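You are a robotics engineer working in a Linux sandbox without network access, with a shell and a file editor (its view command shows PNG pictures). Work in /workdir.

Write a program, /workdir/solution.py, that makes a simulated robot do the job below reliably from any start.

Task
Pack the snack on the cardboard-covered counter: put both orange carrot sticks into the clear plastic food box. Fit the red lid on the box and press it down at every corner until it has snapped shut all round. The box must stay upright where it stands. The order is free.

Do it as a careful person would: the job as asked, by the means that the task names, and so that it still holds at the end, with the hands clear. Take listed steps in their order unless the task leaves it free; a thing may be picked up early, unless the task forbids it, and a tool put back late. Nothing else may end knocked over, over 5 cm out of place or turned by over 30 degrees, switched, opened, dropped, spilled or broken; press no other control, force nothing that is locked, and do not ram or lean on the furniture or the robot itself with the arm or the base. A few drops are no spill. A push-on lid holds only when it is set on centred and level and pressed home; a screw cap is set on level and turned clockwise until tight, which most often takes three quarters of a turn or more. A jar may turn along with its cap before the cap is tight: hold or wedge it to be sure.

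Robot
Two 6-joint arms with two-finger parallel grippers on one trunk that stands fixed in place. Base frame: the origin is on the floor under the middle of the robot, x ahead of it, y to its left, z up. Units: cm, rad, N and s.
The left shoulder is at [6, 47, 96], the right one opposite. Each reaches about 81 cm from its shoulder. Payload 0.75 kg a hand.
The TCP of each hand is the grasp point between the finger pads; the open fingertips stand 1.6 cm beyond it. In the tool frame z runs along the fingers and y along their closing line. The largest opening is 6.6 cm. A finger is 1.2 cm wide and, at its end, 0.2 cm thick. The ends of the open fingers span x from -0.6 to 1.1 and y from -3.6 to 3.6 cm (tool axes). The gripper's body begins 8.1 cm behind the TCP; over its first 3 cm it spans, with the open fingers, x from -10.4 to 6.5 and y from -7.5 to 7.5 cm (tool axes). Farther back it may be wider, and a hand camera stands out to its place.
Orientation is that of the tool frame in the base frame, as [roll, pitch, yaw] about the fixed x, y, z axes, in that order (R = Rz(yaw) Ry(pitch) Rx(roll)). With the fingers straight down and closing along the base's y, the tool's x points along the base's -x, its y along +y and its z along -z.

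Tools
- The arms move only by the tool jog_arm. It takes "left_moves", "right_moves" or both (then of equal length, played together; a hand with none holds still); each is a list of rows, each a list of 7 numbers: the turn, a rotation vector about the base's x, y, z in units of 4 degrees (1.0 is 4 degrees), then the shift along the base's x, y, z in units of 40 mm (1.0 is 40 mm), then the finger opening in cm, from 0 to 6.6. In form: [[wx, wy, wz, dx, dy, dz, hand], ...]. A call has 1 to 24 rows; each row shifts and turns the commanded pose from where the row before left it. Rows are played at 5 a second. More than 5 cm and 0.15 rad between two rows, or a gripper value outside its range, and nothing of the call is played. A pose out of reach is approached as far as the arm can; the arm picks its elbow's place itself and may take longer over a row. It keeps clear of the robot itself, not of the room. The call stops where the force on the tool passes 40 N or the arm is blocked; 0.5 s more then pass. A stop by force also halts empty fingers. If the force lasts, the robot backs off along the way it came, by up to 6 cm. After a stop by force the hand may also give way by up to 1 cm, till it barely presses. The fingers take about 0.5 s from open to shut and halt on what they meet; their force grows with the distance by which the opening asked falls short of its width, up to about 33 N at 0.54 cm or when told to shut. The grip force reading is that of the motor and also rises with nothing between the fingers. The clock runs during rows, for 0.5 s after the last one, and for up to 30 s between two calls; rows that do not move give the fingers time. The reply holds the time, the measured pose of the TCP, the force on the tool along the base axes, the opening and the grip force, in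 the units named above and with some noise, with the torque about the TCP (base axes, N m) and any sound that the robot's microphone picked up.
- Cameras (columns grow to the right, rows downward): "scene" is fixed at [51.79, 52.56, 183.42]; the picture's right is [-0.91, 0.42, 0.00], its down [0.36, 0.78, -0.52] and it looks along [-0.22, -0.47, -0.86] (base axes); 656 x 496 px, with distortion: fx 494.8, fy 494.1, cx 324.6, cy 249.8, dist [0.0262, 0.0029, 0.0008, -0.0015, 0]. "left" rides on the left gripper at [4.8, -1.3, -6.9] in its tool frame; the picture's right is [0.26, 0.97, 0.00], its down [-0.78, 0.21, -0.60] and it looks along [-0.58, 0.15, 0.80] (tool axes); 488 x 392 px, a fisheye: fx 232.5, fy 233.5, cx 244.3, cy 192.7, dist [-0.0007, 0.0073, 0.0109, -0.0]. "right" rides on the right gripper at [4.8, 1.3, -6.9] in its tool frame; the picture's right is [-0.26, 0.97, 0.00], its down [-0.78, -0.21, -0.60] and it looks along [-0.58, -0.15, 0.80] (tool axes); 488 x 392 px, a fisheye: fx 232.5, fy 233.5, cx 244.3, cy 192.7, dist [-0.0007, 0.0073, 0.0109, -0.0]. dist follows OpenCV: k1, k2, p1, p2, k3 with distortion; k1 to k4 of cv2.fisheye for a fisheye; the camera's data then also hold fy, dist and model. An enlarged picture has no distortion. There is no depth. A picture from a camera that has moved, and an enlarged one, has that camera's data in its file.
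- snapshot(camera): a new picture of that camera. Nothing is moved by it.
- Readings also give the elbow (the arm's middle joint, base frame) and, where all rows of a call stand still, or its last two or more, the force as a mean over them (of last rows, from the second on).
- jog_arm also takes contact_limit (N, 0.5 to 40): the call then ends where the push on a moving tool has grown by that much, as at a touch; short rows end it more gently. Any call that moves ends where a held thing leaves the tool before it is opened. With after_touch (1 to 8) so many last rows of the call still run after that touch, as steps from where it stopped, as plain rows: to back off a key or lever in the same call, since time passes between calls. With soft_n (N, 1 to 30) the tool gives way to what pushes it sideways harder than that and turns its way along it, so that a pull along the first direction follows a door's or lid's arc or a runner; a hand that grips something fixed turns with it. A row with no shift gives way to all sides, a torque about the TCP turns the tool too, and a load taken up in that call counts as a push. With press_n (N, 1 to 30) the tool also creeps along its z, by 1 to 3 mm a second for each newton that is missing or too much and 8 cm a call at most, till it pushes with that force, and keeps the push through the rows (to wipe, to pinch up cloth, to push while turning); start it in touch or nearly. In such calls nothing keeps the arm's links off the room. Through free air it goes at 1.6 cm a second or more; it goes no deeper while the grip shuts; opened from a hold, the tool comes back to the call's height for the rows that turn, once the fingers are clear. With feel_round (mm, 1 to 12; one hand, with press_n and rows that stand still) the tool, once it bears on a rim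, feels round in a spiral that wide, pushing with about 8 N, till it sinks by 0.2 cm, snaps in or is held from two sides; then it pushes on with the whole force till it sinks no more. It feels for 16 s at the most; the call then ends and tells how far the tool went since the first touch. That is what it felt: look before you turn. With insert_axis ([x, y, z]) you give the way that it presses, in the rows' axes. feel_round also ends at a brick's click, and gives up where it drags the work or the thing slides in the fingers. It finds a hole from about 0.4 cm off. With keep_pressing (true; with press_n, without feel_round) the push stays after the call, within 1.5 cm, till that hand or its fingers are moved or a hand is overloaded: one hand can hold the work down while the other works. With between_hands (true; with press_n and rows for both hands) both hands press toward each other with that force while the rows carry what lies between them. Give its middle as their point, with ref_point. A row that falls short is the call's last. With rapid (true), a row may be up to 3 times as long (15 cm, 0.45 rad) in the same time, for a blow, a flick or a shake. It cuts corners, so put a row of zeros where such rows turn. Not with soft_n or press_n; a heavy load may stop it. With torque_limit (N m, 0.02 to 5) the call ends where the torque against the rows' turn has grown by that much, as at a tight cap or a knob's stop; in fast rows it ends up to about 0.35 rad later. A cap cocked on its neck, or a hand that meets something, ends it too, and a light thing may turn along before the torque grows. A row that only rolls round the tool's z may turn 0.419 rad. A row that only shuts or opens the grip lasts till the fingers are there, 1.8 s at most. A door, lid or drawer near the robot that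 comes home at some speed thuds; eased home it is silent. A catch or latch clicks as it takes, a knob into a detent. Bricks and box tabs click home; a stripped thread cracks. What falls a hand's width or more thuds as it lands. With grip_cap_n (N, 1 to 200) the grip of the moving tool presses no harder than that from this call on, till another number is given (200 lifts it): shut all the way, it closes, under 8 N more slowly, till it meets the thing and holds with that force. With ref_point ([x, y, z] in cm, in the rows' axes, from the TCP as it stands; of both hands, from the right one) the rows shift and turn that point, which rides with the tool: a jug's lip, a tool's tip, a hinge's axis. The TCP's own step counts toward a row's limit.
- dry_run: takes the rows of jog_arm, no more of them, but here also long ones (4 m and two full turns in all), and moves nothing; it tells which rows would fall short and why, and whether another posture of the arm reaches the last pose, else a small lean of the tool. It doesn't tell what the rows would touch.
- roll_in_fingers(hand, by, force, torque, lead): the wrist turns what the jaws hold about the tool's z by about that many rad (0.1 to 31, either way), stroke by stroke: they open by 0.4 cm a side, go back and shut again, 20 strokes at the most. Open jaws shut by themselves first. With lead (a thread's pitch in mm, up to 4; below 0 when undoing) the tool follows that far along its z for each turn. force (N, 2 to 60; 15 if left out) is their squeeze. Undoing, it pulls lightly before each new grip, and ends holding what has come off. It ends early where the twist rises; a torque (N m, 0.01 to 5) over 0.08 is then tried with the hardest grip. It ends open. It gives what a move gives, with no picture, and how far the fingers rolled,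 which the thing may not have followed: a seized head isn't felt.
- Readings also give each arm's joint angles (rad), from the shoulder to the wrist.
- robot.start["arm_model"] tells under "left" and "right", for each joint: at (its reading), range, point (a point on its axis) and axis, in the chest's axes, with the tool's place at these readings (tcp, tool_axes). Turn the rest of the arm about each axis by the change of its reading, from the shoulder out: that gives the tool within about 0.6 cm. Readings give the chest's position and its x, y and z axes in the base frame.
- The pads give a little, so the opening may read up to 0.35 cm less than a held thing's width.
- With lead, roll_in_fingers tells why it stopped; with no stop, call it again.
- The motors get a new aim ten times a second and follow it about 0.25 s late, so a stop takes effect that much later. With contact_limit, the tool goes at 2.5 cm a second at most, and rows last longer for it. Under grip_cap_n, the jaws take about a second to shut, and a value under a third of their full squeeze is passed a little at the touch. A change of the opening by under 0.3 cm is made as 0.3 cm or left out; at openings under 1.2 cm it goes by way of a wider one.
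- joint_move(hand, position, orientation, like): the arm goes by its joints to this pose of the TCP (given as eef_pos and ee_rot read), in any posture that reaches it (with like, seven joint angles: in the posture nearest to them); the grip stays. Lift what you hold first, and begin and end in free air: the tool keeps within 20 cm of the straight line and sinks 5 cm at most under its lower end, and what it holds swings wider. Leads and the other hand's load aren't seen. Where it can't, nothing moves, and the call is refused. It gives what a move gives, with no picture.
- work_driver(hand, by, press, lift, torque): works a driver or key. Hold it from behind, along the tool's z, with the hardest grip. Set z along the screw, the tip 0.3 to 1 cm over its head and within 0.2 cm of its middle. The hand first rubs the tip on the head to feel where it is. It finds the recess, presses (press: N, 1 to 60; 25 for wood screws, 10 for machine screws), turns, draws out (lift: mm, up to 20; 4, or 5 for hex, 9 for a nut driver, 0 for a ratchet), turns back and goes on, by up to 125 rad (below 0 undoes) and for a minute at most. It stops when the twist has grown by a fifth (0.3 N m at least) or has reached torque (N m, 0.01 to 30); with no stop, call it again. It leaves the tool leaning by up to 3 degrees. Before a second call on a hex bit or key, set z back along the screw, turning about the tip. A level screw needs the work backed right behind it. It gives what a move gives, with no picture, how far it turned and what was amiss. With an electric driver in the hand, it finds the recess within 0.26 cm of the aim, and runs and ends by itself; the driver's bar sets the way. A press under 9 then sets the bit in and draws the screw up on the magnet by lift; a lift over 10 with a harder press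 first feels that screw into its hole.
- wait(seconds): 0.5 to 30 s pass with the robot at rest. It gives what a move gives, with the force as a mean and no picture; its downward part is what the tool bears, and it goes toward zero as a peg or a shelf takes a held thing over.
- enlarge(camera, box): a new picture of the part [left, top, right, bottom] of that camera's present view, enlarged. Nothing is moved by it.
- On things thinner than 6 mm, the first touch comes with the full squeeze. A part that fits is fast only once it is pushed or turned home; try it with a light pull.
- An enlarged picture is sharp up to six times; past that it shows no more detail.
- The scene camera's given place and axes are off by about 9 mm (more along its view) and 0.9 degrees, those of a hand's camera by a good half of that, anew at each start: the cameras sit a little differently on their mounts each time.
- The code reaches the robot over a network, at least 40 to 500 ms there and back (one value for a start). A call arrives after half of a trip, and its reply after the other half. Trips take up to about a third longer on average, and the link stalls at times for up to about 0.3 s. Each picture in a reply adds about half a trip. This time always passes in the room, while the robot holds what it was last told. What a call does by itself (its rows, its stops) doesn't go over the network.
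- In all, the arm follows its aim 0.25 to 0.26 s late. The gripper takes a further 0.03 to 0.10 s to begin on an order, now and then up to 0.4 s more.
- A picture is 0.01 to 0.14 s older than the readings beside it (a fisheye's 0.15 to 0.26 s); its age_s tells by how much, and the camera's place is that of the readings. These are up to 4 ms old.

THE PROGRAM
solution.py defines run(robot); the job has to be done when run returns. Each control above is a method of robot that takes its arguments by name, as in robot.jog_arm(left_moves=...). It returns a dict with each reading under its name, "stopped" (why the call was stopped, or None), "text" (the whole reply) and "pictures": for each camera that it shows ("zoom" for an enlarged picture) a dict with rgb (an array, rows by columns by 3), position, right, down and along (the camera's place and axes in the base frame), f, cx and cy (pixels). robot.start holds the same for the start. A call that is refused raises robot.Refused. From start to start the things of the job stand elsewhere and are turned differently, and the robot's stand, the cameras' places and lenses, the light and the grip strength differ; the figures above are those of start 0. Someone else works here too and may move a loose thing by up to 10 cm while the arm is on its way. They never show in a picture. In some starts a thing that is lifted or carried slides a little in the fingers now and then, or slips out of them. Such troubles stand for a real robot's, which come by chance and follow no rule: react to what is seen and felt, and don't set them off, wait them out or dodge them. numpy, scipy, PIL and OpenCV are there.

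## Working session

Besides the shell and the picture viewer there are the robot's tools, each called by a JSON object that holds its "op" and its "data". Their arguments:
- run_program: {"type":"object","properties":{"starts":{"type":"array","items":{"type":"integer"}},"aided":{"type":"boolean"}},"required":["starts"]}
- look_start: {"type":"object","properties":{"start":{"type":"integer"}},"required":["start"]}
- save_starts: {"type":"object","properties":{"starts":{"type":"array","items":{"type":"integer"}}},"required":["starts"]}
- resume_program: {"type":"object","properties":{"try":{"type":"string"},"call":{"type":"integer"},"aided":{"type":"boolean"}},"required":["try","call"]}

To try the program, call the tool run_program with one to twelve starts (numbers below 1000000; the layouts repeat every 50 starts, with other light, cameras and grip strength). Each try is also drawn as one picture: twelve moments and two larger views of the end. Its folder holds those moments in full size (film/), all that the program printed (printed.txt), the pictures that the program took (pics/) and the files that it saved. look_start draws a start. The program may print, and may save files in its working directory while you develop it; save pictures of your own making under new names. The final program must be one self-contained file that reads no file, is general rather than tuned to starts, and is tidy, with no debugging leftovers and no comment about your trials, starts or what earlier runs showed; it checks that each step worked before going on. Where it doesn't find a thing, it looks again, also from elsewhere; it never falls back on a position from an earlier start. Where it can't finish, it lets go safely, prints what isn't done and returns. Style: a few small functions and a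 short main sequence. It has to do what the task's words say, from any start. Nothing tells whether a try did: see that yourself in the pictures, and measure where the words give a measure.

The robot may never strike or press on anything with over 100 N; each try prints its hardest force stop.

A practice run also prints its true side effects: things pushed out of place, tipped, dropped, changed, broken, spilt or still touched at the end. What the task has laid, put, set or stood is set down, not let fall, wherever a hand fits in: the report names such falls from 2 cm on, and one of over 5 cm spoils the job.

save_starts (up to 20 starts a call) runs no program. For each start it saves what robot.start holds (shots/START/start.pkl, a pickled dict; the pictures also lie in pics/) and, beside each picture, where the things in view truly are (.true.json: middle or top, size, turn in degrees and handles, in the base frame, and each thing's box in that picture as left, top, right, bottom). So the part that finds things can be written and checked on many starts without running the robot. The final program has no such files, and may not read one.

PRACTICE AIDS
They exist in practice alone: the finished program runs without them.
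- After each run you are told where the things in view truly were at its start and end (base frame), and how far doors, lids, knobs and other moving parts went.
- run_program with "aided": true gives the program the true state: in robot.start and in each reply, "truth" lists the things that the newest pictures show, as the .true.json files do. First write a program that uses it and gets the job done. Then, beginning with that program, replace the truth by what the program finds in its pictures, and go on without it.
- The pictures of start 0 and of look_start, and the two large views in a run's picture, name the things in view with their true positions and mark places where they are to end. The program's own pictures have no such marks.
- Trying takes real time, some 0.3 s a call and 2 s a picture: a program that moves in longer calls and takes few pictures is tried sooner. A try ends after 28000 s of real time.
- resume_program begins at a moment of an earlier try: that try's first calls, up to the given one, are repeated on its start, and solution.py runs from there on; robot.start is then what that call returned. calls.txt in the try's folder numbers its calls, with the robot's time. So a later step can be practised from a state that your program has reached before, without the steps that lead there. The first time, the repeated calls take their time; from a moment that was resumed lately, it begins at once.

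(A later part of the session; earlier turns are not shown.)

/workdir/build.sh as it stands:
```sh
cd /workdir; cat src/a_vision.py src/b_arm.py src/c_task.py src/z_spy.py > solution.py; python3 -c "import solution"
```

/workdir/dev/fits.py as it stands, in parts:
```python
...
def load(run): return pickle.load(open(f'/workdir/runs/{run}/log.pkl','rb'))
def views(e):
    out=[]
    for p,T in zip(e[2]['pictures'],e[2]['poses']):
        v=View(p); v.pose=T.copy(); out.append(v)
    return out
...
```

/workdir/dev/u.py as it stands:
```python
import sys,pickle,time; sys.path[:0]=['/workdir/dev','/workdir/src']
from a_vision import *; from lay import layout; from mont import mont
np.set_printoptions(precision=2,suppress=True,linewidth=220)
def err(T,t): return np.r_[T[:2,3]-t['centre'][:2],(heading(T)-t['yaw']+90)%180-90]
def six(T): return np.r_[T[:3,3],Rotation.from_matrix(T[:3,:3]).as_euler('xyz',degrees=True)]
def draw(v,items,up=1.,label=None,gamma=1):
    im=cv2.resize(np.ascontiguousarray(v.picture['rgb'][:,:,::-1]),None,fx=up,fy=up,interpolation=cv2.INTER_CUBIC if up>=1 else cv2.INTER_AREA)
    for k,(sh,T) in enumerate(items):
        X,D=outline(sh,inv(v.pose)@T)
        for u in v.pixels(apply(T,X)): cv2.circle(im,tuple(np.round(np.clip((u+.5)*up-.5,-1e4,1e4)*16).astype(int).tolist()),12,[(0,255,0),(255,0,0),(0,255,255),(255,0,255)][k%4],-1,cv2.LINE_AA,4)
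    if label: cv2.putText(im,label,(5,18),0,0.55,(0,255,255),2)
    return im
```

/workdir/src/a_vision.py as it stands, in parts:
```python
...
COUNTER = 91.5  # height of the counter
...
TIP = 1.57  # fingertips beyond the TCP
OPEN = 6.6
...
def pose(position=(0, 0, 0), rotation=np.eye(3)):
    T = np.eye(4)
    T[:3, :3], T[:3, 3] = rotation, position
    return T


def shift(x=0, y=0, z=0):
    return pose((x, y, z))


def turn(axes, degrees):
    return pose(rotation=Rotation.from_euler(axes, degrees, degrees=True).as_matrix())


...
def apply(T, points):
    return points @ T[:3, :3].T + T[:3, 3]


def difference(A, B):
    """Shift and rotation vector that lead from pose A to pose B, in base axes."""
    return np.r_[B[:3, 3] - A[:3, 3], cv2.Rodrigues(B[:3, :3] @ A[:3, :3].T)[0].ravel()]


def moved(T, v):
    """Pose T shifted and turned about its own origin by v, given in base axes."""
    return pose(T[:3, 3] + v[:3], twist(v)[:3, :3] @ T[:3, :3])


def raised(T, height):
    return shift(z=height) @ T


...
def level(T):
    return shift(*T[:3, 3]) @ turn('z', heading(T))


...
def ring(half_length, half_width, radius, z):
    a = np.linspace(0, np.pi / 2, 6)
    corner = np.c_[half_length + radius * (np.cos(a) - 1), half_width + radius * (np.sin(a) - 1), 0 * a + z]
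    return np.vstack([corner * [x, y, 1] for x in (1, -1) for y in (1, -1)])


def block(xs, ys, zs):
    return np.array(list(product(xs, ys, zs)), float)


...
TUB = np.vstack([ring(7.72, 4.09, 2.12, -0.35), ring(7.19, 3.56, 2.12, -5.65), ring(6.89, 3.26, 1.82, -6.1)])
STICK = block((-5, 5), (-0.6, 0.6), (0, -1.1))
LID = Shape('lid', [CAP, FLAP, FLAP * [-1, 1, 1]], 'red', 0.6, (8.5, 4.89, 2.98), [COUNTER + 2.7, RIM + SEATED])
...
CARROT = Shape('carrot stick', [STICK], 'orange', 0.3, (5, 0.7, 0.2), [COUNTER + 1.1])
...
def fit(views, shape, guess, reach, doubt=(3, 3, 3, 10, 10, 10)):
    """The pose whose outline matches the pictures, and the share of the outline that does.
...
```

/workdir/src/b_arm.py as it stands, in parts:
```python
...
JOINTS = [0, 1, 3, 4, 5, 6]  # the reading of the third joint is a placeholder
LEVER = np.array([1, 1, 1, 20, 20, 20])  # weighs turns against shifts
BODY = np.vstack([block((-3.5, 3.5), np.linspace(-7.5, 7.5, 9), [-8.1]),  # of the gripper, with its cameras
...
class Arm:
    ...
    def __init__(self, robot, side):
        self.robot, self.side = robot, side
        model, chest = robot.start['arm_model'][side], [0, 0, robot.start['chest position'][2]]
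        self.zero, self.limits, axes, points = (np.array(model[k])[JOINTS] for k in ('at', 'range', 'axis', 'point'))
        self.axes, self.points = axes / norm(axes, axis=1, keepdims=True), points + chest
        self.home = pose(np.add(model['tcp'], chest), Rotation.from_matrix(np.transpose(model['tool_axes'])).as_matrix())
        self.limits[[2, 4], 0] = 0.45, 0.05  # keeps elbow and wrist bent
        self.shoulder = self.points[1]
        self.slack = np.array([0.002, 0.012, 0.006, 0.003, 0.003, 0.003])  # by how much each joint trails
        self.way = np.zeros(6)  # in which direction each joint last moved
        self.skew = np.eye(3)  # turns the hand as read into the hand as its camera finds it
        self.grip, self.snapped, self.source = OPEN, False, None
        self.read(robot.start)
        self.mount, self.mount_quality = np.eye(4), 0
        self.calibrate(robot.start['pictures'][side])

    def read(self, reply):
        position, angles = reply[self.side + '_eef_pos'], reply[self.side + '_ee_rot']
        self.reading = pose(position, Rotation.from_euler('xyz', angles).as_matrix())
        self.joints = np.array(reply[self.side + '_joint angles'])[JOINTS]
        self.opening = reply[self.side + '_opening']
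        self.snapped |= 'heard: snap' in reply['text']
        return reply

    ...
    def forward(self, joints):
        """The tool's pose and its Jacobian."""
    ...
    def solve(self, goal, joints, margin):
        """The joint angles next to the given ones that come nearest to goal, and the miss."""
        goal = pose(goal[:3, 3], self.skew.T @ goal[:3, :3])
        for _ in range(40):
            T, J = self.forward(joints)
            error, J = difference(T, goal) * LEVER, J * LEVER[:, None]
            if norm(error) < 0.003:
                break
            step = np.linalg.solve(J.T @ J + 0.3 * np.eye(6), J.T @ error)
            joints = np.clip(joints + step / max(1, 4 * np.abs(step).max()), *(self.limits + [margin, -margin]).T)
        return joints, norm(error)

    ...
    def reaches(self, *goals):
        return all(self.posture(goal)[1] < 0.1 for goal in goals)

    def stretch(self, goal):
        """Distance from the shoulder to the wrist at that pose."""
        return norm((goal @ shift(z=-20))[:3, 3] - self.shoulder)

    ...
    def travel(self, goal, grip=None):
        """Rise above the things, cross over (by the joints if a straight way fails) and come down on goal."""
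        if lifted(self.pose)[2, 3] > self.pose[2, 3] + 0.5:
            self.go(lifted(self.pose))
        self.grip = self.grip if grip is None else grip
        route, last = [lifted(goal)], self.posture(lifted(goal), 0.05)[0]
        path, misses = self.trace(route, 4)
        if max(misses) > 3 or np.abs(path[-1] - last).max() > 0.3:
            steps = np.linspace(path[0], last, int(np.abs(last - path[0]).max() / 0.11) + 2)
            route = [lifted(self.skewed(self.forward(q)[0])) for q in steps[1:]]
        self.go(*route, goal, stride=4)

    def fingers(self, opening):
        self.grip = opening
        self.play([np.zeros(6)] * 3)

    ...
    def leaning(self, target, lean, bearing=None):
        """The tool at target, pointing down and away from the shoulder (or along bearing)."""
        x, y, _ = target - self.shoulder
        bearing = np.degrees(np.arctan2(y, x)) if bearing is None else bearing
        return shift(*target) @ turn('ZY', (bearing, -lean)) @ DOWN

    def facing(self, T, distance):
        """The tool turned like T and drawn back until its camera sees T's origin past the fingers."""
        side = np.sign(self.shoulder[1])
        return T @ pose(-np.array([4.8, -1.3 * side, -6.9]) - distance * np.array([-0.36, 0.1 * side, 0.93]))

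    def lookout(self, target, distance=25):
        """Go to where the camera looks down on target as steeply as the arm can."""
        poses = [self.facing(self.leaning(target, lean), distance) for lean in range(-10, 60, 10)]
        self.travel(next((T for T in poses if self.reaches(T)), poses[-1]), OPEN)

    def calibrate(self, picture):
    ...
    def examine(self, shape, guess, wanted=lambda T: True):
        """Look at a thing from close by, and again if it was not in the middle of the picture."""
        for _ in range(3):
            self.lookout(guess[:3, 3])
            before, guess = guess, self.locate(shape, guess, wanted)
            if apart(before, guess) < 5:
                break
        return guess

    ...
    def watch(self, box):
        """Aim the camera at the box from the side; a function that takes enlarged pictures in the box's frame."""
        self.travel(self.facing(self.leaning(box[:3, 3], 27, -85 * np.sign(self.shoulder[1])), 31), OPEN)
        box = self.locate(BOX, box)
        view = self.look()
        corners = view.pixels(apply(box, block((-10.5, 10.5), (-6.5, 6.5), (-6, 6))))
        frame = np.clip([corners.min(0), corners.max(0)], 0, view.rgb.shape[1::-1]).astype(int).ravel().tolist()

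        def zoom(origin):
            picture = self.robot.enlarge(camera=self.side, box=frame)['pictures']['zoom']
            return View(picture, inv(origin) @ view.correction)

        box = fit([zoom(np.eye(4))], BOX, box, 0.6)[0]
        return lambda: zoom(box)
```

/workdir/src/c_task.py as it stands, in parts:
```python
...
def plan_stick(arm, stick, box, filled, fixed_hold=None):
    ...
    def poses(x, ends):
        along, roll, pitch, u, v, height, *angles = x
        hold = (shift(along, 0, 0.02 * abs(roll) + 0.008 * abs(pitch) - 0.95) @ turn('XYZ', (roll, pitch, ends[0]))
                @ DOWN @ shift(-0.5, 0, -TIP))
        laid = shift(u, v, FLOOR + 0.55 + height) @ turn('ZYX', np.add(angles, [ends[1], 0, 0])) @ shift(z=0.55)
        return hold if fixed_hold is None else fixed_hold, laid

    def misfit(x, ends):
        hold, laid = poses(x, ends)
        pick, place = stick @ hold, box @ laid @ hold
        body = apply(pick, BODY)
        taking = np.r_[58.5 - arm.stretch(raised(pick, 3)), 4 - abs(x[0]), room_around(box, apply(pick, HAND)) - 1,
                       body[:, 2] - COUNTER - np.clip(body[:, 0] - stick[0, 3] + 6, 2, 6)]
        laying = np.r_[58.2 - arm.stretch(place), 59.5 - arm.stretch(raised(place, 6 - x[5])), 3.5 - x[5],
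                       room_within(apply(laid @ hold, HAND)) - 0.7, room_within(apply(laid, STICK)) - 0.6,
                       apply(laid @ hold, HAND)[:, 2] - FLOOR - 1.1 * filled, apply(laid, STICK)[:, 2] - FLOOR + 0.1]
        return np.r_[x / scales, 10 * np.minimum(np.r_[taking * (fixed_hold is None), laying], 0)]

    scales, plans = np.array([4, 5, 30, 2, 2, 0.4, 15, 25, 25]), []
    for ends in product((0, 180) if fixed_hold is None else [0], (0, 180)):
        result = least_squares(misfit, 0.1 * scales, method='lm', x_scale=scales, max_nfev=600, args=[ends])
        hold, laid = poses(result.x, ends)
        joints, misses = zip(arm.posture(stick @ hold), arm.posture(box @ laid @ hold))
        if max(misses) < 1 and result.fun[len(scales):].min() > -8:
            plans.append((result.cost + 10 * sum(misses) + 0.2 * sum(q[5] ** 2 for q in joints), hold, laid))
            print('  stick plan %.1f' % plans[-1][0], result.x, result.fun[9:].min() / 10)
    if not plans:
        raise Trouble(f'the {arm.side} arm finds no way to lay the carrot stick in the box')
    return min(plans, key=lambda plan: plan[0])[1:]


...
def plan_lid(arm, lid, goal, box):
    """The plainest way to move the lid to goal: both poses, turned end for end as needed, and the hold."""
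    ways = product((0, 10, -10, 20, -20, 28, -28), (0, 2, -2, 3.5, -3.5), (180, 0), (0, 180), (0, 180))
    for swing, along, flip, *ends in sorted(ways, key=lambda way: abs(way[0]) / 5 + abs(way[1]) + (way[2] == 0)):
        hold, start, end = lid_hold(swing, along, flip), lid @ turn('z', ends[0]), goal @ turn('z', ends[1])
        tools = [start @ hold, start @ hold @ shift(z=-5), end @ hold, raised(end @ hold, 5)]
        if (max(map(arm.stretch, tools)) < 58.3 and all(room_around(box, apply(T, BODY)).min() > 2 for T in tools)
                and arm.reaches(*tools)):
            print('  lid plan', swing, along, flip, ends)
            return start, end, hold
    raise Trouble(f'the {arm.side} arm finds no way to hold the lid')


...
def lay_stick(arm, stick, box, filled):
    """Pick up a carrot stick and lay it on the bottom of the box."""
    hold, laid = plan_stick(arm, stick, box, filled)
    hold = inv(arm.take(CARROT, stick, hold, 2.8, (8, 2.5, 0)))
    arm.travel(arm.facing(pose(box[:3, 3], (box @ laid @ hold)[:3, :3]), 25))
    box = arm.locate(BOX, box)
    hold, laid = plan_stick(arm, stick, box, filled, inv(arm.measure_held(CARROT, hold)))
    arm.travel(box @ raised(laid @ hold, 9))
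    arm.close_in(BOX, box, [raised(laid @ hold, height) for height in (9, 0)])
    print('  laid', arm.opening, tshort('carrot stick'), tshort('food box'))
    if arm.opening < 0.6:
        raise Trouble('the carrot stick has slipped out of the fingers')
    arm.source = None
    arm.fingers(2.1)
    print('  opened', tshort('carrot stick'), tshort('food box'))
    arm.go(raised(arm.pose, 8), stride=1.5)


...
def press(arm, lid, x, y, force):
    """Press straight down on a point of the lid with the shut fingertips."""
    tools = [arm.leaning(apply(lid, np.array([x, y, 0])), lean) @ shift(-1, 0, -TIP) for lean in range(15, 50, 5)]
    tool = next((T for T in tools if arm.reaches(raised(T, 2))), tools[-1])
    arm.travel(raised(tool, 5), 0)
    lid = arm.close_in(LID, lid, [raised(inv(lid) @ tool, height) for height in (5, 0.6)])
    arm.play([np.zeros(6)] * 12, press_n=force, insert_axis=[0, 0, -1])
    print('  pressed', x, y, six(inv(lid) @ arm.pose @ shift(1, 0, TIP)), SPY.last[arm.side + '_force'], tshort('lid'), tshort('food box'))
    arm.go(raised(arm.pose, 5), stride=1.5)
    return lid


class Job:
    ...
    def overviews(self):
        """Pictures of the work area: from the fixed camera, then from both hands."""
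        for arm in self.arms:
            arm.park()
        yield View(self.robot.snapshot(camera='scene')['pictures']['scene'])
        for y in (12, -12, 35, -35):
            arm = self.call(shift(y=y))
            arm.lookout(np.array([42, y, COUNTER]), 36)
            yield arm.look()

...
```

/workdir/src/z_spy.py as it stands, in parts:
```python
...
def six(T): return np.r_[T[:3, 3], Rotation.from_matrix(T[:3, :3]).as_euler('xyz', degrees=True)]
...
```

```bash
cd /workdir; head -60 runs/016_start10/out.txt | cut -c1-260; python3 dev/fits.py 016_start10 | head -70 | cut -c1-100
```

```text
find box [41.46 -5.93 97.4   0.    0.   91.26] right 3 6.7
    sight box [40.1 -4.4 97.5] q 0.84 s 0.82
  found [39.45 -3.98 97.46 -0.    0.   91.26] [(40.8, -3.8, 94.5, -88.0, 0)] skew [1.68 2.66 0.03]
! sticks seen 0.00 0 37.2
find carrot stick [ 53.76  12.23  95.77   0.     0.   149.27] left 10 41.0
    sight box [40.5 -3.5 97.5] q 0.94 s 0.92
    sight box [33.  -2.9 96.5] q 0.62 s 0.53
    sight carrot stick [50.6 14.8 91.6] q 0.98 s 0.74
    sight carrot stick [54.9 11.9 91.5] q 0.52 s 0.30
    sight carrot stick [45.9 17.9 91.3] q 0.39 s 0.33
  found [ 50.59  14.76  91.64   0.     0.   146.07] [(50.4, 14.7, 92.0, -33.0, 0), (32.7, 19.2, 92.0, -138.0, 0)] skew [ 1.56 -1.2  -1.25]
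  stick plan 0.4 [ 1.66 -0.39 11.38  0.42 -0.6   0.06 -1.23  0.64 -6.75] -0.01585287404119673
  stick plan 15.9 [ -2.23  -4.18   6.84   1.77  -0.22   1.96 -23.37  -1.56  18.24] -0.0911477679786945
  close carrot stick [ 50.54  14.82  92.    -1.8    2.19 146.47] 0.99 [(50.4, 14.7, 92.0, -33.0, 0), (32.7, 19.2, 92.0, -138.0, 0)]
  close carrot stick [ 50.62  14.82  92.13  -1.82   2.04 146.4 ] 1.00 [(50.4, 14.7, 92.0, -33.0, 0), (32.7, 19.2, 92.0, -138.0, 0)]
  gripped 1.12 [(50.0, 14.1, 92.2, -34.0, 1), (32.7, 19.2, 92.0, -138.0, 0)]
  held carrot stick [ 0.22 -0.01 -0.12 -6.07 -4.25  0.69] 0.92 1.09 [(50.5, 14.8, 94.5, -33.0, 3), (32.7, 19.2, 92.0, -138.0, 0)]
    sight box [40.5 -3.2 97.8] q 0.76 s 0.58
    sight box [ 35.6 -15.5  99.7] q 0.35 s 0.37
  held carrot stick [-0.04  0.11 -0.25 -2.22 -4.11 -1.67] 0.79 1.09 [(39.2, 3.2, 110.0, -90.0, 3), (32.7, 19.2, 92.0, -138.0, 0)]
  stick plan 0.4 [-0.    0.   -0.    0.21 -0.01  0.18 -0.63 -2.43 -7.95] -0.03402832851817883
  stick plan 14.2 [ -0.    -0.     0.     1.6   -1.13   1.85 -12.7  -23.17  15.33] -0.09564486640656397
  close box [40.11 -3.09 98.48 -3.97  1.38 85.39] 0.40 [(34.7, -4.0, 95.6, 147.0, 81)]
  laid 1.09 [(40.3, -3.1, 93.7, -97.0, 14), (32.7, 19.2, 92.0, -138.0, 0)] [(34.7, -4.0, 95.6, 147.0, 81)]
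  opened [(39.9, -3.0, 92.8, -111.0, 9), (32.7, 19.2, 92.0, -138.0, 0)] [(34.6, -4.1, 95.6, 147.0, 81)]
find box [40.59 -3.34 97.52  0.    0.   91.26] right 52 119.1
    sight box [34.9 -3.  93.5] q 0.61 s 0.71
    sight box [31.7 -4.7 98.2] q 0.46 s 0.37
    sight box [32.7  1.3 99.1] q 0.29 s 0.33
  found [ 36.3   -3.58  93.39   0.     0.   146.9 ] [(34.6, -4.1, 95.6, 147.0, 81)] skew [ 0.01 -1.66 -0.02]
! sticks seen 0.02 1 130.1
find carrot stick [32.39 16.98 90.66  0.    0.   40.09] left 59 134.0
    sight box [34.8 -4.8 96.4] q 0.57 s 0.64
    sight box [32.   1.4 96.8] q 0.42 s 0.39
    sight box [49.1  2.3 98.6] q 0.36 s 0.36
    sight box [ 41.1 -14.5  99.8] q 0.31 s 0.36
    sight carrot stick [30.2 18.2 91.1] q 0.68 s 0.84
    sight carrot stick [33.9 21.8 92.2] q 0.30 s 0.33
    sight carrot stick [25.9 14.4 92.3] q 0.23 s 0.30
    sight carrot stick [23.  17.1 91.7] q 0.22 s 0.27
  found [30.24 18.2  91.09  0.    0.   42.82] [(39.9, -3.0, 92.8, -111.0, 9), (32.7, 19.2, 92.0, -138.0, 0)] skew [-3.42  7.29 -1.88]
  stick plan 3.3 [-3.04 -0.82  9.06  0.54  0.12  0.59 -0.31  7.89  1.65] -0.018261253043587278
  stick plan 2.3 [-4.    0.52 -9.49  0.41 -0.07  0.5  -0.62  7.03 -0.57] -0.012442900673794804
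  stick plan 2.5 [-1.79 -0.28  5.16  1.18 -0.07  0.72 -0.97  9.59  0.68] -0.021199504122690893
  stick plan 6.7 [ -4.01   2.67 -17.79  -0.06  -0.81   1.1   -6.16  13.55   7.67] -0.03706532217179315
  close carrot stick [32.14 19.59 90.01  2.18  4.45 41.93] 0.99 [(39.9, -3.0, 92.8, -111.0, 9), (32.7, 19.2, 92.0, -138.0, 0)]
  close carrot stick [32.95 19.98 90.93  1.94  4.31 41.6 ] 0.89 [(39.9, -3.0, 92.8, -111.0, 9), (32.7, 19.2, 92.0, -138.0, 0)]
   >> 74 168.6 ['stopped in row 2 (left hand): the force on the tool passed its limit at 58 N (the readings are from after the stop); the commanded pose is now the measured one']
! the left arm was stopped: stopped in row 2 (left hand): the force on the tool passed its limit at 58 N (the readings are from after the stop); the commanded pose is now the measured one 74 168.6
find box [ 33.19  -5.51  96.61   0.     0.   146.9 ] right 77 174.8
    sight box [36.5 -4.  94.3] q 0.67 s 0.78
    sight box [31.6 -8.7 99.8] q 0.57 s 0.49
    sight box [ 33.2   0.  100.8] q 0.43 s 0.43
  found [ 35.45  -5.36  93.68   0.     0.   146.9 ] [(34.6, -4.1, 95.6, 147.0, 81)] skew [-4.24  1.5   0.04]
! sticks seen 0.00 1 188.5
find carrot stick [32.45 16.98 90.73  0.    0.   39.87] left 84 192.4
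    sight box [32.8 -6.1 95.4] q 0.59 s 0.57
    sight box [30.  -4.3 96.9] q 0.45 s 0.41
    sight box [ 46.6 -15.8 101.3] q 0.41 s 0.39
    sight carrot stick [27.2 17.5 91.7] q 0.69 s 0.84
0 dark 0 [ 26.97  10.35 116.81 179.3   -0.35 179.98] 0.68 1.2
1 dark 0 [  26.39  -11.51  116.09 -179.45   -0.33  179.88] 0.69 1.2
2 pale 3 [39.86 -6.18 95.88  3.31  3.07 93.73] 0.54 1.2
3 pale 3 [ 34.45 -31.28  91.95 -11.42   3.95  92.58] 0.43 1.2
4 pale 3 [41.46 -5.93 97.4  -0.16  1.29 91.23] 0.84 1.2
5 pale 3 [ 34.78 -31.09  92.28 -11.67   3.43  92.09] 0.44 1.2
6 pale 3 [41.46 -5.93 97.4  -0.16  1.31 91.26] 0.83 1.2
7 pale 3 [41.46 -5.93 97.4  -0.16  1.32 91.27] 0.83 1.2
8 pale 3 [41.46 -5.93 97.4  -0.16  1.32 91.26] 0.83 1.2
9 pale 3 [41.46 -5.93 97.4  -0.16  1.32 91.26] 0.83 1.2
10 pale 3 [41.47 -5.93 97.41 -0.16  1.28 91.22] 0.83 1.2
11 pale 3 [41.47 -5.93 97.41 -0.17  1.3  91.25] 0.84 1.2
12 pale 6 [40.12 -4.4  97.45 -2.63  1.73 91.23] 0.84 1.2
13 pale 6 [40.27 -3.46 97.08 -3.91  6.4  88.38] 0.56 1.2
14 pale 6 [40.12 -4.4  97.45 -2.63  1.74 91.23] 0.84 1.2
15 pale 6 [40.28 -3.46 97.08 -3.85  6.41 88.32] 0.56 1.2
16 pale 6 [40.12 -4.4  97.45 -2.62  1.73 91.23] 0.84 1.2
17 pale 6 [40.12 -4.4  97.45 -2.63  1.74 91.23] 0.84 1.2
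18 pale 6 [40.12 -4.4  97.45 -2.62  1.74 91.23] 0.84 1.2
19 pale 6 [40.12 -4.4  97.45 -2.63  1.74 91.22] 0.84 1.2
20 pale 6 [40.12 -4.4  97.45 -2.62  1.74 91.22] 0.84 1.2
21 pale 6 [40.12 -4.4  97.45 -2.62  1.74 91.22] 0.84 1.2
22 orange 10 [ 53.76  12.23  95.77  -9.92   9.3  149.27] 0.82 1.2
23 orange 10 [32.41 16.98 90.69  7.94 -1.16 39.98] 0.79 1.2
24 orange 10 [ 56.24  10.96  96.67  -8.69  -1.69 145.31] 0.61 1.2
25 orange 10 [ 41.52 -29.03  92.52  -0.27   1.1   89.5 ] 0.68 1.2
26 pale 13 [40.47 -3.52 97.54  1.27  1.51 92.51] 0.94 1.2
27 pale 13 [32.97 -2.86 96.46 10.44  6.41 90.27] 0.62 1.2
28 pale 13 [40.47 -3.52 97.54  1.27  1.51 92.51] 0.94 1.2
29 pale 13 [40.47 -3.52 97.54  1.27  1.51 92.51] 0.94 1.2
30 pale 13 [40.47 -3.52 97.54  1.27  1.51 92.51] 0.94 1.2
31 pale 13 [40.47 -3.52 97.54  1.27  1.5  92.52] 0.94 1.2
32 pale 13 [39.58 -3.43 97.76 -9.07  1.91 92.44] 0.68 1.2
33 pale 13 [39.58 -3.44 97.76 -9.08  1.91 92.44] 0.68 1.2
34 pale 13 [39.58 -3.43 97.76 -9.07  1.91 92.43] 0.68 1.2
35 pale 13 [39.58 -3.43 97.76 -9.07  1.91 92.43] 0.68 1.2
36 orange 16 [ 50.59  14.76  91.64  -4.21   3.36 146.07] 0.98 1.2
37 orange 16 [ 45.95  17.89  91.27  -4.05  -0.37 146.31] 0.39 1.2
38 orange 16 [ 54.9   11.88  91.52  -3.93  -0.61 145.92] 0.52 1.2
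39 orange 21 [ 50.54  14.82  92.    -1.8    2.19 146.47] 0.99 1.5
40 orange 24 [ 50.62  14.82  92.13  -1.82   2.04 146.4 ] 1.00 0.6
41 orange 32 [ 50.52  14.91  94.89  -7.94  -2.81 147.49] 0.92 2
42 pale 36 [41.66 -4.39 94.4  -2.95  0.55 90.92] 0.62 1.2
43 pale 36 [ 41.5   -3.65  94.44 -12.85   6.04  90.29] 0.60 1.2
44 pale 36 [40.49 -2.67 97.84 -1.82  5.88 90.61] 0.61 1.2
45 pale 36 [40.51 -3.19 97.79 -0.51 -0.8  90.72] 0.76 1.2
46 pale 36 [40.51 -3.19 97.8  -0.49 -0.8  90.71] 0.76 1.2
47 pale 36 [40.49 -2.67 97.84 -1.77  5.88 90.57] 0.62 1.2
48 pale 36 [40.51 -3.19 97.8  -0.48 -0.79 90.71] 0.75 1.2
49 pale 36 [40.49 -2.66 97.86 -1.41  5.94 90.62] 0.60 1.2
50 pale 36 [40.51 -3.19 97.8  -0.46 -0.8  90.71] 0.75 1.2
51 pale 36 [ 35.6  -15.47  99.65   3.12   0.62  88.67] 0.35 1.2
52 orange 38 [ 39.16   3.47 110.58  -6.52  -2.72  89.28] 0.79 2
53 pale 45 [40.11 -3.09 98.48 -3.97  1.38 85.39] 0.40 1.5
54 pale 55 [ 34.9   -3.04  93.51   0.97  -4.53 146.9 ] 0.61 1.2
55 pale 55 [ 34.11  -3.14  95.36  10.41  -5.85 147.53] 0.51 1.2
56 pale 55 [ 34.11  -3.14  95.37  10.44  -5.87 147.54] 0.50 1.2
57 pale 55 [ 34.11  -3.14  95.37  10.45  -5.81 147.52] 0.50 1.2
58 pale 55 [ 33.2   -4.11  95.71 -22.99   0.54 144.05] 0.55 1.2
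59 pale 55 [ 34.1   -3.14  95.38  10.49  -5.77 147.5 ] 0.50 1.2
60 pale 55 [ 31.72  -4.74  98.18 -40.22  20.34 132.72] 0.46 1.2
61 pale 55 [ 31.75  -3.96 100.04  18.6   11.11 138.23] 0.40 1.2
62 pale 55 [ 30.91  -4.58 100.9    9.4   15.91 135.48] 0.39 1.2
63 pale 55 [32.69  1.34 99.07 19.23  1.15 87.18] 0.29 1.2
64 orange 59 [32.39 16.98 90.66  8.6  -1.11 40.09] 0.81 1.2
65 orange 59 [39.57 -5.48 91.93 21.58  3.89 64.35] 0.75 1.2
66 orange 59 [36.19 -8.02 89.58 16.82 -0.8  60.99] 0.58 1.2
67 orange 59 [36.16 18.59 92.25  4.38 -0.01 41.11] 0.34 1.2
68 pale 62 [ 34.77  -4.76  96.43  -7.74   4.68 147.55] 0.57 1.2
69 pale 62 [ 34.8   -4.78  96.44  -7.76   4.37 147.53] 0.57 1.2
```

```bash
cd /workdir; cat > dev/calls.py <<'E'
from fits import *
L=[e for e in load(sys.argv[1]) if e[0]=='call']; a,b=int(sys.argv[2]),int(sys.argv[3]); sides=sys.argv[4:] or ['left']
for i in range(a,min(b+1,len(L))):
    _,name,k,r=L[i]
    if 'left_eef_pos' not in r: print(i,name); continue
    n=len(k.get('left_moves',k.get('right_moves',[])))
    print(i,name[:3],n,r['t'],*[f"{s[0]} {np.array(r[s+'_eef_pos'])} {np.array(r[s+'_joint angles'])[[0,1,3,4,5,6]]} F{np.array(r[s+'_force']).round()} o{r[s+'_opening']}" for s in sides],[(t['name'][:3],*t['centre'],t['yaw'],t['tilt']) for t in r.get('truth',[]) if t['name'] in ('food box','lid')] if len(sys.argv)<6 else '',r['stopped'] or '')
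E
cd dev; python3 calls.py 016_start10 33 46 | cut -c1-230
```

```text
33 jog 4 81.0 l [ 49.66  15.42 102.62] [ 0.63  0.52  0.95 -0.02  1.47  0.07] F[-19.  14.  -8.] o1.09 [('foo', 40.8, -3.8, 94.5, -88.0, 0), ('lid', 36.0, -27.0, 93.3, -90.0, 0)] 
34 jog 10 83.9 l [ 39.3    4.93 111.56] [ 0.81  0.67  0.39  0.25  1.87 -0.64] F[-16.  18. -14.] o1.09 [('foo', 40.8, -3.8, 94.5, -88.0, 0), ('lid', 36.0, -27.0, 93.3, -90.0, 0)] 
35 wai 0 85.2 l [ 39.29   4.92 111.58] [ 0.81  0.67  0.39  0.25  1.87 -0.64] F[-15.  15. -11.] o1.09 [('foo', 40.8, -3.8, 94.5, -88.0, 0), ('lid', 36.0, -27.0, 93.3, -90.0, 0)] 
36 snapshot
37 wai 0 93.4 l [ 39.26   4.87 111.6 ] [ 0.81  0.67  0.38  0.25  1.87 -0.64] F[-8.  8. -4.] o1.09 [('foo', 40.8, -3.8, 94.5, -88.0, 0), ('lid', 36.0, -27.0, 93.3, -90.0, 0)] 
38 snapshot
39 jog 11 97.3 l [38.93  0.32 98.57] [ 0.89  0.81  0.56  0.2   1.68 -0.6 ] F[ 4. -3. -4.] o1.12 [('foo', 33.7, -3.2, 95.6, 152.0, 81), ('lid', 36.0, -27.0, 93.3, -90.0, 0)] 
40 jog 4 98.9 l [39.4 -0.3 98.7] [ 0.89  0.83  0.52  0.19  1.67 -0.61] F[ 4. -3.  6.] o1.12 [('foo', 34.7, -4.0, 95.6, 147.0, 81), ('lid', 36.0, -27.0, 93.3, -90.0, 0)] 
41 jog 3 100.3 l [39.12 -0.24 98.04] [ 0.89  0.86  0.5   0.2   1.7  -0.59] F[-14.  17.  -5.] o1.12 [('foo', 34.7, -4.0, 95.6, 147.0, 81), ('lid', 36.0, -27.0, 93.3, -90.0, 0)] 
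42 jog 3 101.7 l [39.17 -0.29 98.99] [ 0.89  0.85  0.48  0.21  1.71 -0.59] F[ 22. -27.   8.] o1.12 [('foo', 34.7, -4.0, 95.6, 147.0, 81), ('lid', 36.0, -27.0, 93.3, -90.0, 0)] 
43 jog 3 103.1 l [39.23 -0.18 98.67] [ 0.89  0.85  0.5   0.2   1.7  -0.6 ] F[ 20. -24.   7.] o1.12 [('foo', 34.7, -4.0, 95.6, 147.0, 81), ('lid', 36.0, -27.0, 93.3, -90.0, 0)] 
44 wai 0 104.3 l [39.19 -0.18 98.52] [ 0.89  0.85  0.5   0.2   1.7  -0.6 ] F[ 22. -25.   7.] o1.09 [('foo', 34.7, -4.0, 95.6, 147.0, 81), ('lid', 36.0, -27.0, 93.3, -90.0, 0)] 
45 snapshot
46 jog 7 107.0 l [40.45 -1.53 94.76] [ 0.89  0.7   0.92  0.2   1.24 -0.79] F[ 18. -24.   3.] o1.09 [('foo', 34.7, -4.0, 95.6, 147.0, 81), ('lid', 36.0, -27.0, 93.3, -90.0, 0)] 
```

```bash
cd /workdir/dev; python3 calls.py 016_start10 14 32 left left| cut -c1-100; python3 fits.py 016_start10 36,39,40,41,45,26 0.9 3
```

```text
14 jog 7 57.7 l [ 45.59  16.82 109.31] [0.64 0.26 1.15 0.02 1.39 0.04] F[ 6. -5.  5.] o6.6 l [ 45.59
15 wai 0 58.9 l [ 45.59  16.83 109.29] [0.64 0.26 1.15 0.02 1.39 0.04] F[ 5. -4.  5.] o6.6 l [ 45.59
16 snapshot
17 jog 4 62.2 l [ 47.86  16.9  101.92] [0.62 0.4  1.18 0.01 1.35 0.04] F[ 5. -5.  6.] o2.79 l [ 47.8
18 jog 2 63.3 l [47.76 16.32 99.34] [0.62 0.45 1.18 0.02 1.34 0.05] F[-11.  10.  -3.] o2.79 l [47.76
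19 jog 2 64.5 l [ 48.14  16.23 100.09] [0.62 0.45 1.15 0.01 1.35 0.05] F[-8.  5. -8.] o2.79 l [ 48.1
20 wai 0 65.8 l [ 48.14  16.24 100.18] [0.62 0.45 1.15 0.01 1.35 0.05] F[-7.  4. -7.] o2.79 l [ 48.1
21 snapshot
22 jog 4 67.9 l [48.71 15.95 95.03] [ 0.64  0.46  1.3  -0.02  1.15  0.08] F[ 4. -1.  6.] o2.79 l [48
23 wai 0 69.1 l [48.71 15.94 94.95] [ 0.64  0.46  1.3  -0.02  1.15  0.08] F[ 2. -0.  5.] o2.79 l [48
24 snapshot
25 jog 3 70.9 l [49.15 15.73 93.38] [ 0.64  0.5   1.3  -0.02  1.11  0.07] F[-17.  11.   7.] o2.79 l 
26 jog 2 72.0 l [49.28 15.64 93.38] [ 0.64  0.5   1.3  -0.02  1.11  0.08] F[-19.  14.  12.] o2.79 l 
27 jog 2 73.2 l [49.38 15.58 93.37] [ 0.64  0.5   1.3  -0.02  1.11  0.08] F[-6.  4. 21.] o2.75 l [49
28 jog 2 74.5 l [49.42 15.55 93.36] [ 0.63  0.5   1.3  -0.02  1.1   0.07] F[-13.  10.  20.] o2.75 l 
29 jog 3 76.0 l [49.04 14.88 93.34] [ 0.65  0.5   1.3  -0.01  1.1   0.08] F[-17.   8.  18.] o1.12 l 
30 jog 4 77.6 l [49.43 15.55 95.68] [ 0.64  0.5   1.22 -0.02  1.21  0.08] F[-4.  1. -7.] o1.09 l [49
31 wai 0 78.9 l [49.42 15.57 95.76] [ 0.64  0.5   1.21 -0.02  1.21  0.08] F[-2.  0. -8.] o1.09 l [49
32 snapshot
```

View /workdir/v/a.png

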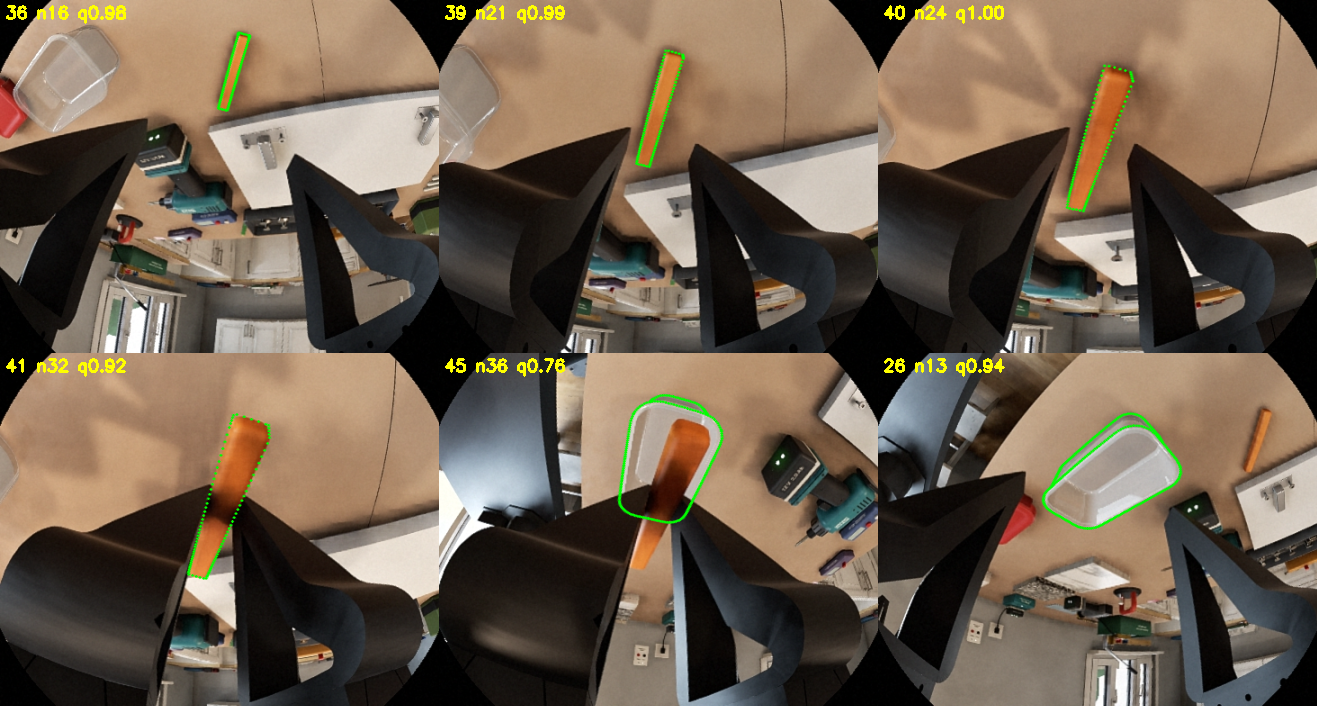

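```bash
cd /workdir/dev; cat > t20.py <<'E'
from fits import *
F=[e for e in load('016_start10') if e[0]=='fit']
def bar(l,w,h,r):
    P=[]
    for d in block((0,.5,1),(0,.5,1),(0,.5,1))[1:]:
        d=d/norm(d); c=np.array([l-r,w-r,h-r])+r*d
        P+= [c*s for s in block((1,-1),(1,-1),(1,-1))]
    return np.array(P)-[0,0,h]
for l,w,h,r in [(5,.6,.55,.01),(5,.6,.55,.2),(5,.6,.55,.3),(5,.6,.55,.4),(5,.57,.53,.3)]:
    sh=CARROT._replace(parts=[bar(l,w,h,r)]); print(l,w,h,r)
    for i in (36,39,40,41):
        e=F[i]; T,q=fit(views(e),sh,level(e[3][0]),.6,(2,2,2,3,3,3)); print('   ',six(T),'%.2f'%q)
e=F[40]; im=draw(views(e)[0],[(CARROT,e[3][0])],5)[300:1250,900:1500]; im0=draw(views(e)[0],[],5)[300:1250,900:1500]
cv2.imwrite('/workdir/v/a.png',cv2.resize(np.hstack([im,im0]),None,fx=.7,fy=.7))
E
python3 t20.py
```

```text
5 0.6 0.55 0.01
    [ 50.58  14.76  91.7   -3.87   2.48 146.14] 0.98
    [ 50.52  14.82  92.05  -1.89   1.87 146.49] 0.99
    [ 50.59  14.82  92.18  -1.79   1.43 146.5 ] 0.99
    [ 50.7   14.95  94.57  -2.27  -0.86 146.96] 0.91
5 0.6 0.55 0.2
    [ 50.5   14.81  91.87  -3.33   2.53 146.07] 0.98
    [ 50.44  14.87  92.26  -1.35   1.72 146.41] 0.97
    [ 50.44  14.9   92.44  -0.82   0.77 146.58] 1.00
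    [ 50.56  15.    94.85  -1.27  -0.93 146.92] 0.97
5 0.6 0.55 0.3
    [ 50.43  14.85  92.04  -2.78   3.   146.  ] 0.98
    [ 50.37  14.91  92.4   -1.03   1.74 146.38] 0.99
    [ 50.34  14.95  92.6   -0.36   0.31 146.67] 1.00
    [ 50.46  15.03  95.    -0.4   -1.39 146.97] 0.96
5 0.6 0.55 0.4
    [ 50.35  14.9   92.22  -1.61   3.57 145.95] 0.99
    [ 50.3   14.95  92.56  -0.47   1.63 146.38] 1.00
    [ 50.22  15.    92.78  -0.06  -0.23 146.78] 1.00
    [ 50.37  15.07  95.15  -0.14  -1.88 147.13] 0.93
5 0.57 0.53 0.3
    [ 50.29  14.93  92.45  -0.66   1.2  146.14] 0.99
    [ 50.26  14.96  92.74   0.5   -0.45 146.55] 0.99
    [ 50.2   14.99  92.85   0.5   -1.41 146.97] 1.00
    [ 50.36  15.05  95.19  -0.06  -2.74 147.38] 0.96
```

View /workdir/v/a.png

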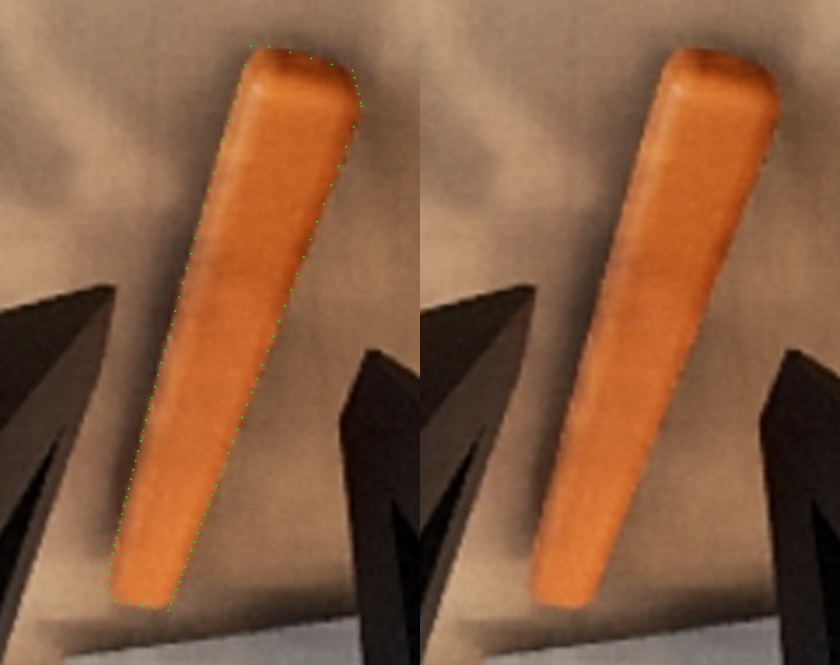

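```bash
cd /workdir; python3 - <<'E'
def sub(p,*pairs):
    s=open(p).read()
    for a,b in pairs:
        assert a in s,a
        s=s.replace(a,b)
    open(p,'w').write(s)
sub('src/a_vision.py',("STICK = block((-5, 5), (-0.6, 0.6), (0, -1.1))",
"STICK = np.vstack([ring(5 - d, 0.585 - d, 0.3 - d, -0.55 + z * s)\n                   for d, z in ((0.29, 0.54), (0.09, 0.45), (0, 0.24)) for s in (1, -1)])"))
sub('src/b_arm.py',("[1, 1, 1, 20, 20, 20]","[1, 1, 1, 8, 8, 8]"),("0.45, 0.05  #","0.6, 0.05  #"),
("""        for _ in range(40):
            T, J = self.forward(joints)
            error, J = difference(T, goal) * LEVER, J * LEVER[:, None]
            if norm(error) < 0.003:
                break
            step = np.linalg.solve(J.T @ J + 0.3 * np.eye(6), J.T @ error)
            joints = np.clip(joints + step / max(1, 4 * np.abs(step).max()), *(self.limits + [margin, -margin]).T)
""","""        low, high = (self.limits + [margin, -margin]).T
        for _ in range(40):
            T, J = self.forward(joints)
            error, J = difference(T, goal) * LEVER, J * LEVER[:, None]
            for _ in range(2):  # the second time without the joints that run into a limit
                step = np.linalg.solve(J.T @ J + 0.1 * np.eye(6), J.T @ error)
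                J = J * ~((joints <= low) & (step < 0) | (joints >= high) & (step > 0))
            joints = np.clip(joints + step / max(1, 4 * np.abs(step).max()), low, high)
            if norm(step) < 1e-4:
                break
"""),("max(misses) > 3","max(misses) > 1.5"),
("""    def facing(self, T, distance):
        \"\"\"The tool turned like T and drawn back until its camera sees T's origin past the fingers.\"\"\"
        side = np.sign(self.shoulder[1])
        return T @ pose(-np.array([4.8, -1.3 * side, -6.9]) - distance * np.array([-0.36, 0.1 * side, 0.93]))

    def lookout(self, target, distance=25):
        \"\"\"Go to where the camera looks down on target as steeply as the arm can.\"\"\"
        poses = [self.facing(self.leaning(target, lean), distance) for lean in range(-10, 60, 10)]
        self.travel(next((T for T in poses if self.reaches(T)), poses[-1]), OPEN)
""","""    def tipped(self, T, offset):
        \"\"\"T, tipped outward about its origin until the arm is long enough for T @ offset.\"\"\"
        axis = np.cross(T[:3, 3] - self.shoulder, [0, 0, 1])
        poses = [moved(T, np.r_[0, 0, 0, angle * axis / norm(axis)]) for angle in np.arange(0, 1.2, 0.04)]
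        return next((T for T in poses if self.stretch(T @ offset) < 57.8), poses[-1])

    def face(self, T, distance, grip=None):
        \"\"\"Go to where the camera sees T's origin past the fingers, with the tool turned much like T.\"\"\"
        side = np.sign(self.shoulder[1])
        back = pose(-np.array([4.8, -1.3 * side, -6.9]) - distance * np.array([-0.36, 0.1 * side, 0.93]))
        self.travel(self.tipped(T, back) @ back, grip)
"""),
("self.lookout(guess[:3, 3])","self.face(self.leaning(guess[:3, 3], -10), 25, OPEN)"),
("self.travel(self.facing(self.leaning(box[:3, 3], 27, -85 * np.sign(self.shoulder[1])), 31), OPEN)","self.face(self.leaning(box[:3, 3], 27, -85 * np.sign(self.shoulder[1])), 31, OPEN)"))
sub('src/c_task.py',("- 0.95) @ turn('XYZ'","- 0.85) @ turn('XYZ'"),("58.5 - arm.stretch(raised(pick, 3))","57.6 - arm.stretch(pick)"),
("58.2 - arm.stretch(place), 59.5","57.9 - arm.stretch(place), 59.6"),("apply(laid, STICK)","apply(laid, STICK[::5])"),("max(misses) < 1 and","max(misses) < 0.6 and"),
("arm.travel(arm.facing(pose(box[:3, 3], (box @ laid @ hold)[:3, :3]), 25))","arm.face(pose(box[:3, 3], (box @ laid @ hold)[:3, :3]), 24)"),
("""    tools = [arm.leaning(apply(lid, np.array([x, y, 0])), lean) @ shift(-1, 0, -TIP) for lean in range(15, 50, 5)]
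    tool = next((T for T in tools if arm.reaches(raised(T, 2))), tools[-1])
""","""    tip = shift(-1, 0, -TIP)
    tool = arm.tipped(arm.leaning(apply(lid, np.array([x, y, 0])), 15), tip) @ tip
"""),("arm.lookout(np.array([42, y, COUNTER]), 36)","arm.face(arm.leaning(np.array([42, y, COUNTER]), 0), 36, OPEN)"),
("        if (max(map(arm.stretch, tools)) < 58.3 and","        if (max(map(arm.stretch, tools)) < 58.2 and"))
E
cat > dev/sub.py <<'E'
def sub(p,*pairs):
    p='/workdir/src/'+p; s=open(p).read()
    for a,b in pairs:
        assert a in s,a
        s=s.replace(a,b)
    open(p,'w').write(s)
E
sh build.sh; for s in 10 2; do python3 dev/fake.py $s; done; python3 dev/fake.py 20
```

```text
! sticks seen 0.00 0 8.9
! sticks seen 1.00 1 47.7000000000001
! sticks seen 2.00 2 93.40000000000059
! end 201 200.7999999999981
 6.108641624450684
! sticks seen 0.00 0 8.500000000000002
! sticks seen 1.00 1 57.2000000000002
! sticks seen 2.00 2 98.30000000000064
! end 190 191.29999999999842
 6.642670631408691
! sticks seen 0.00 0 8.700000000000001
! sticks seen 1.00 1 53.20000000000015
! sticks seen 2.00 2 85.40000000000046
! end 204 199.0999999999982
 5.689108610153198
```

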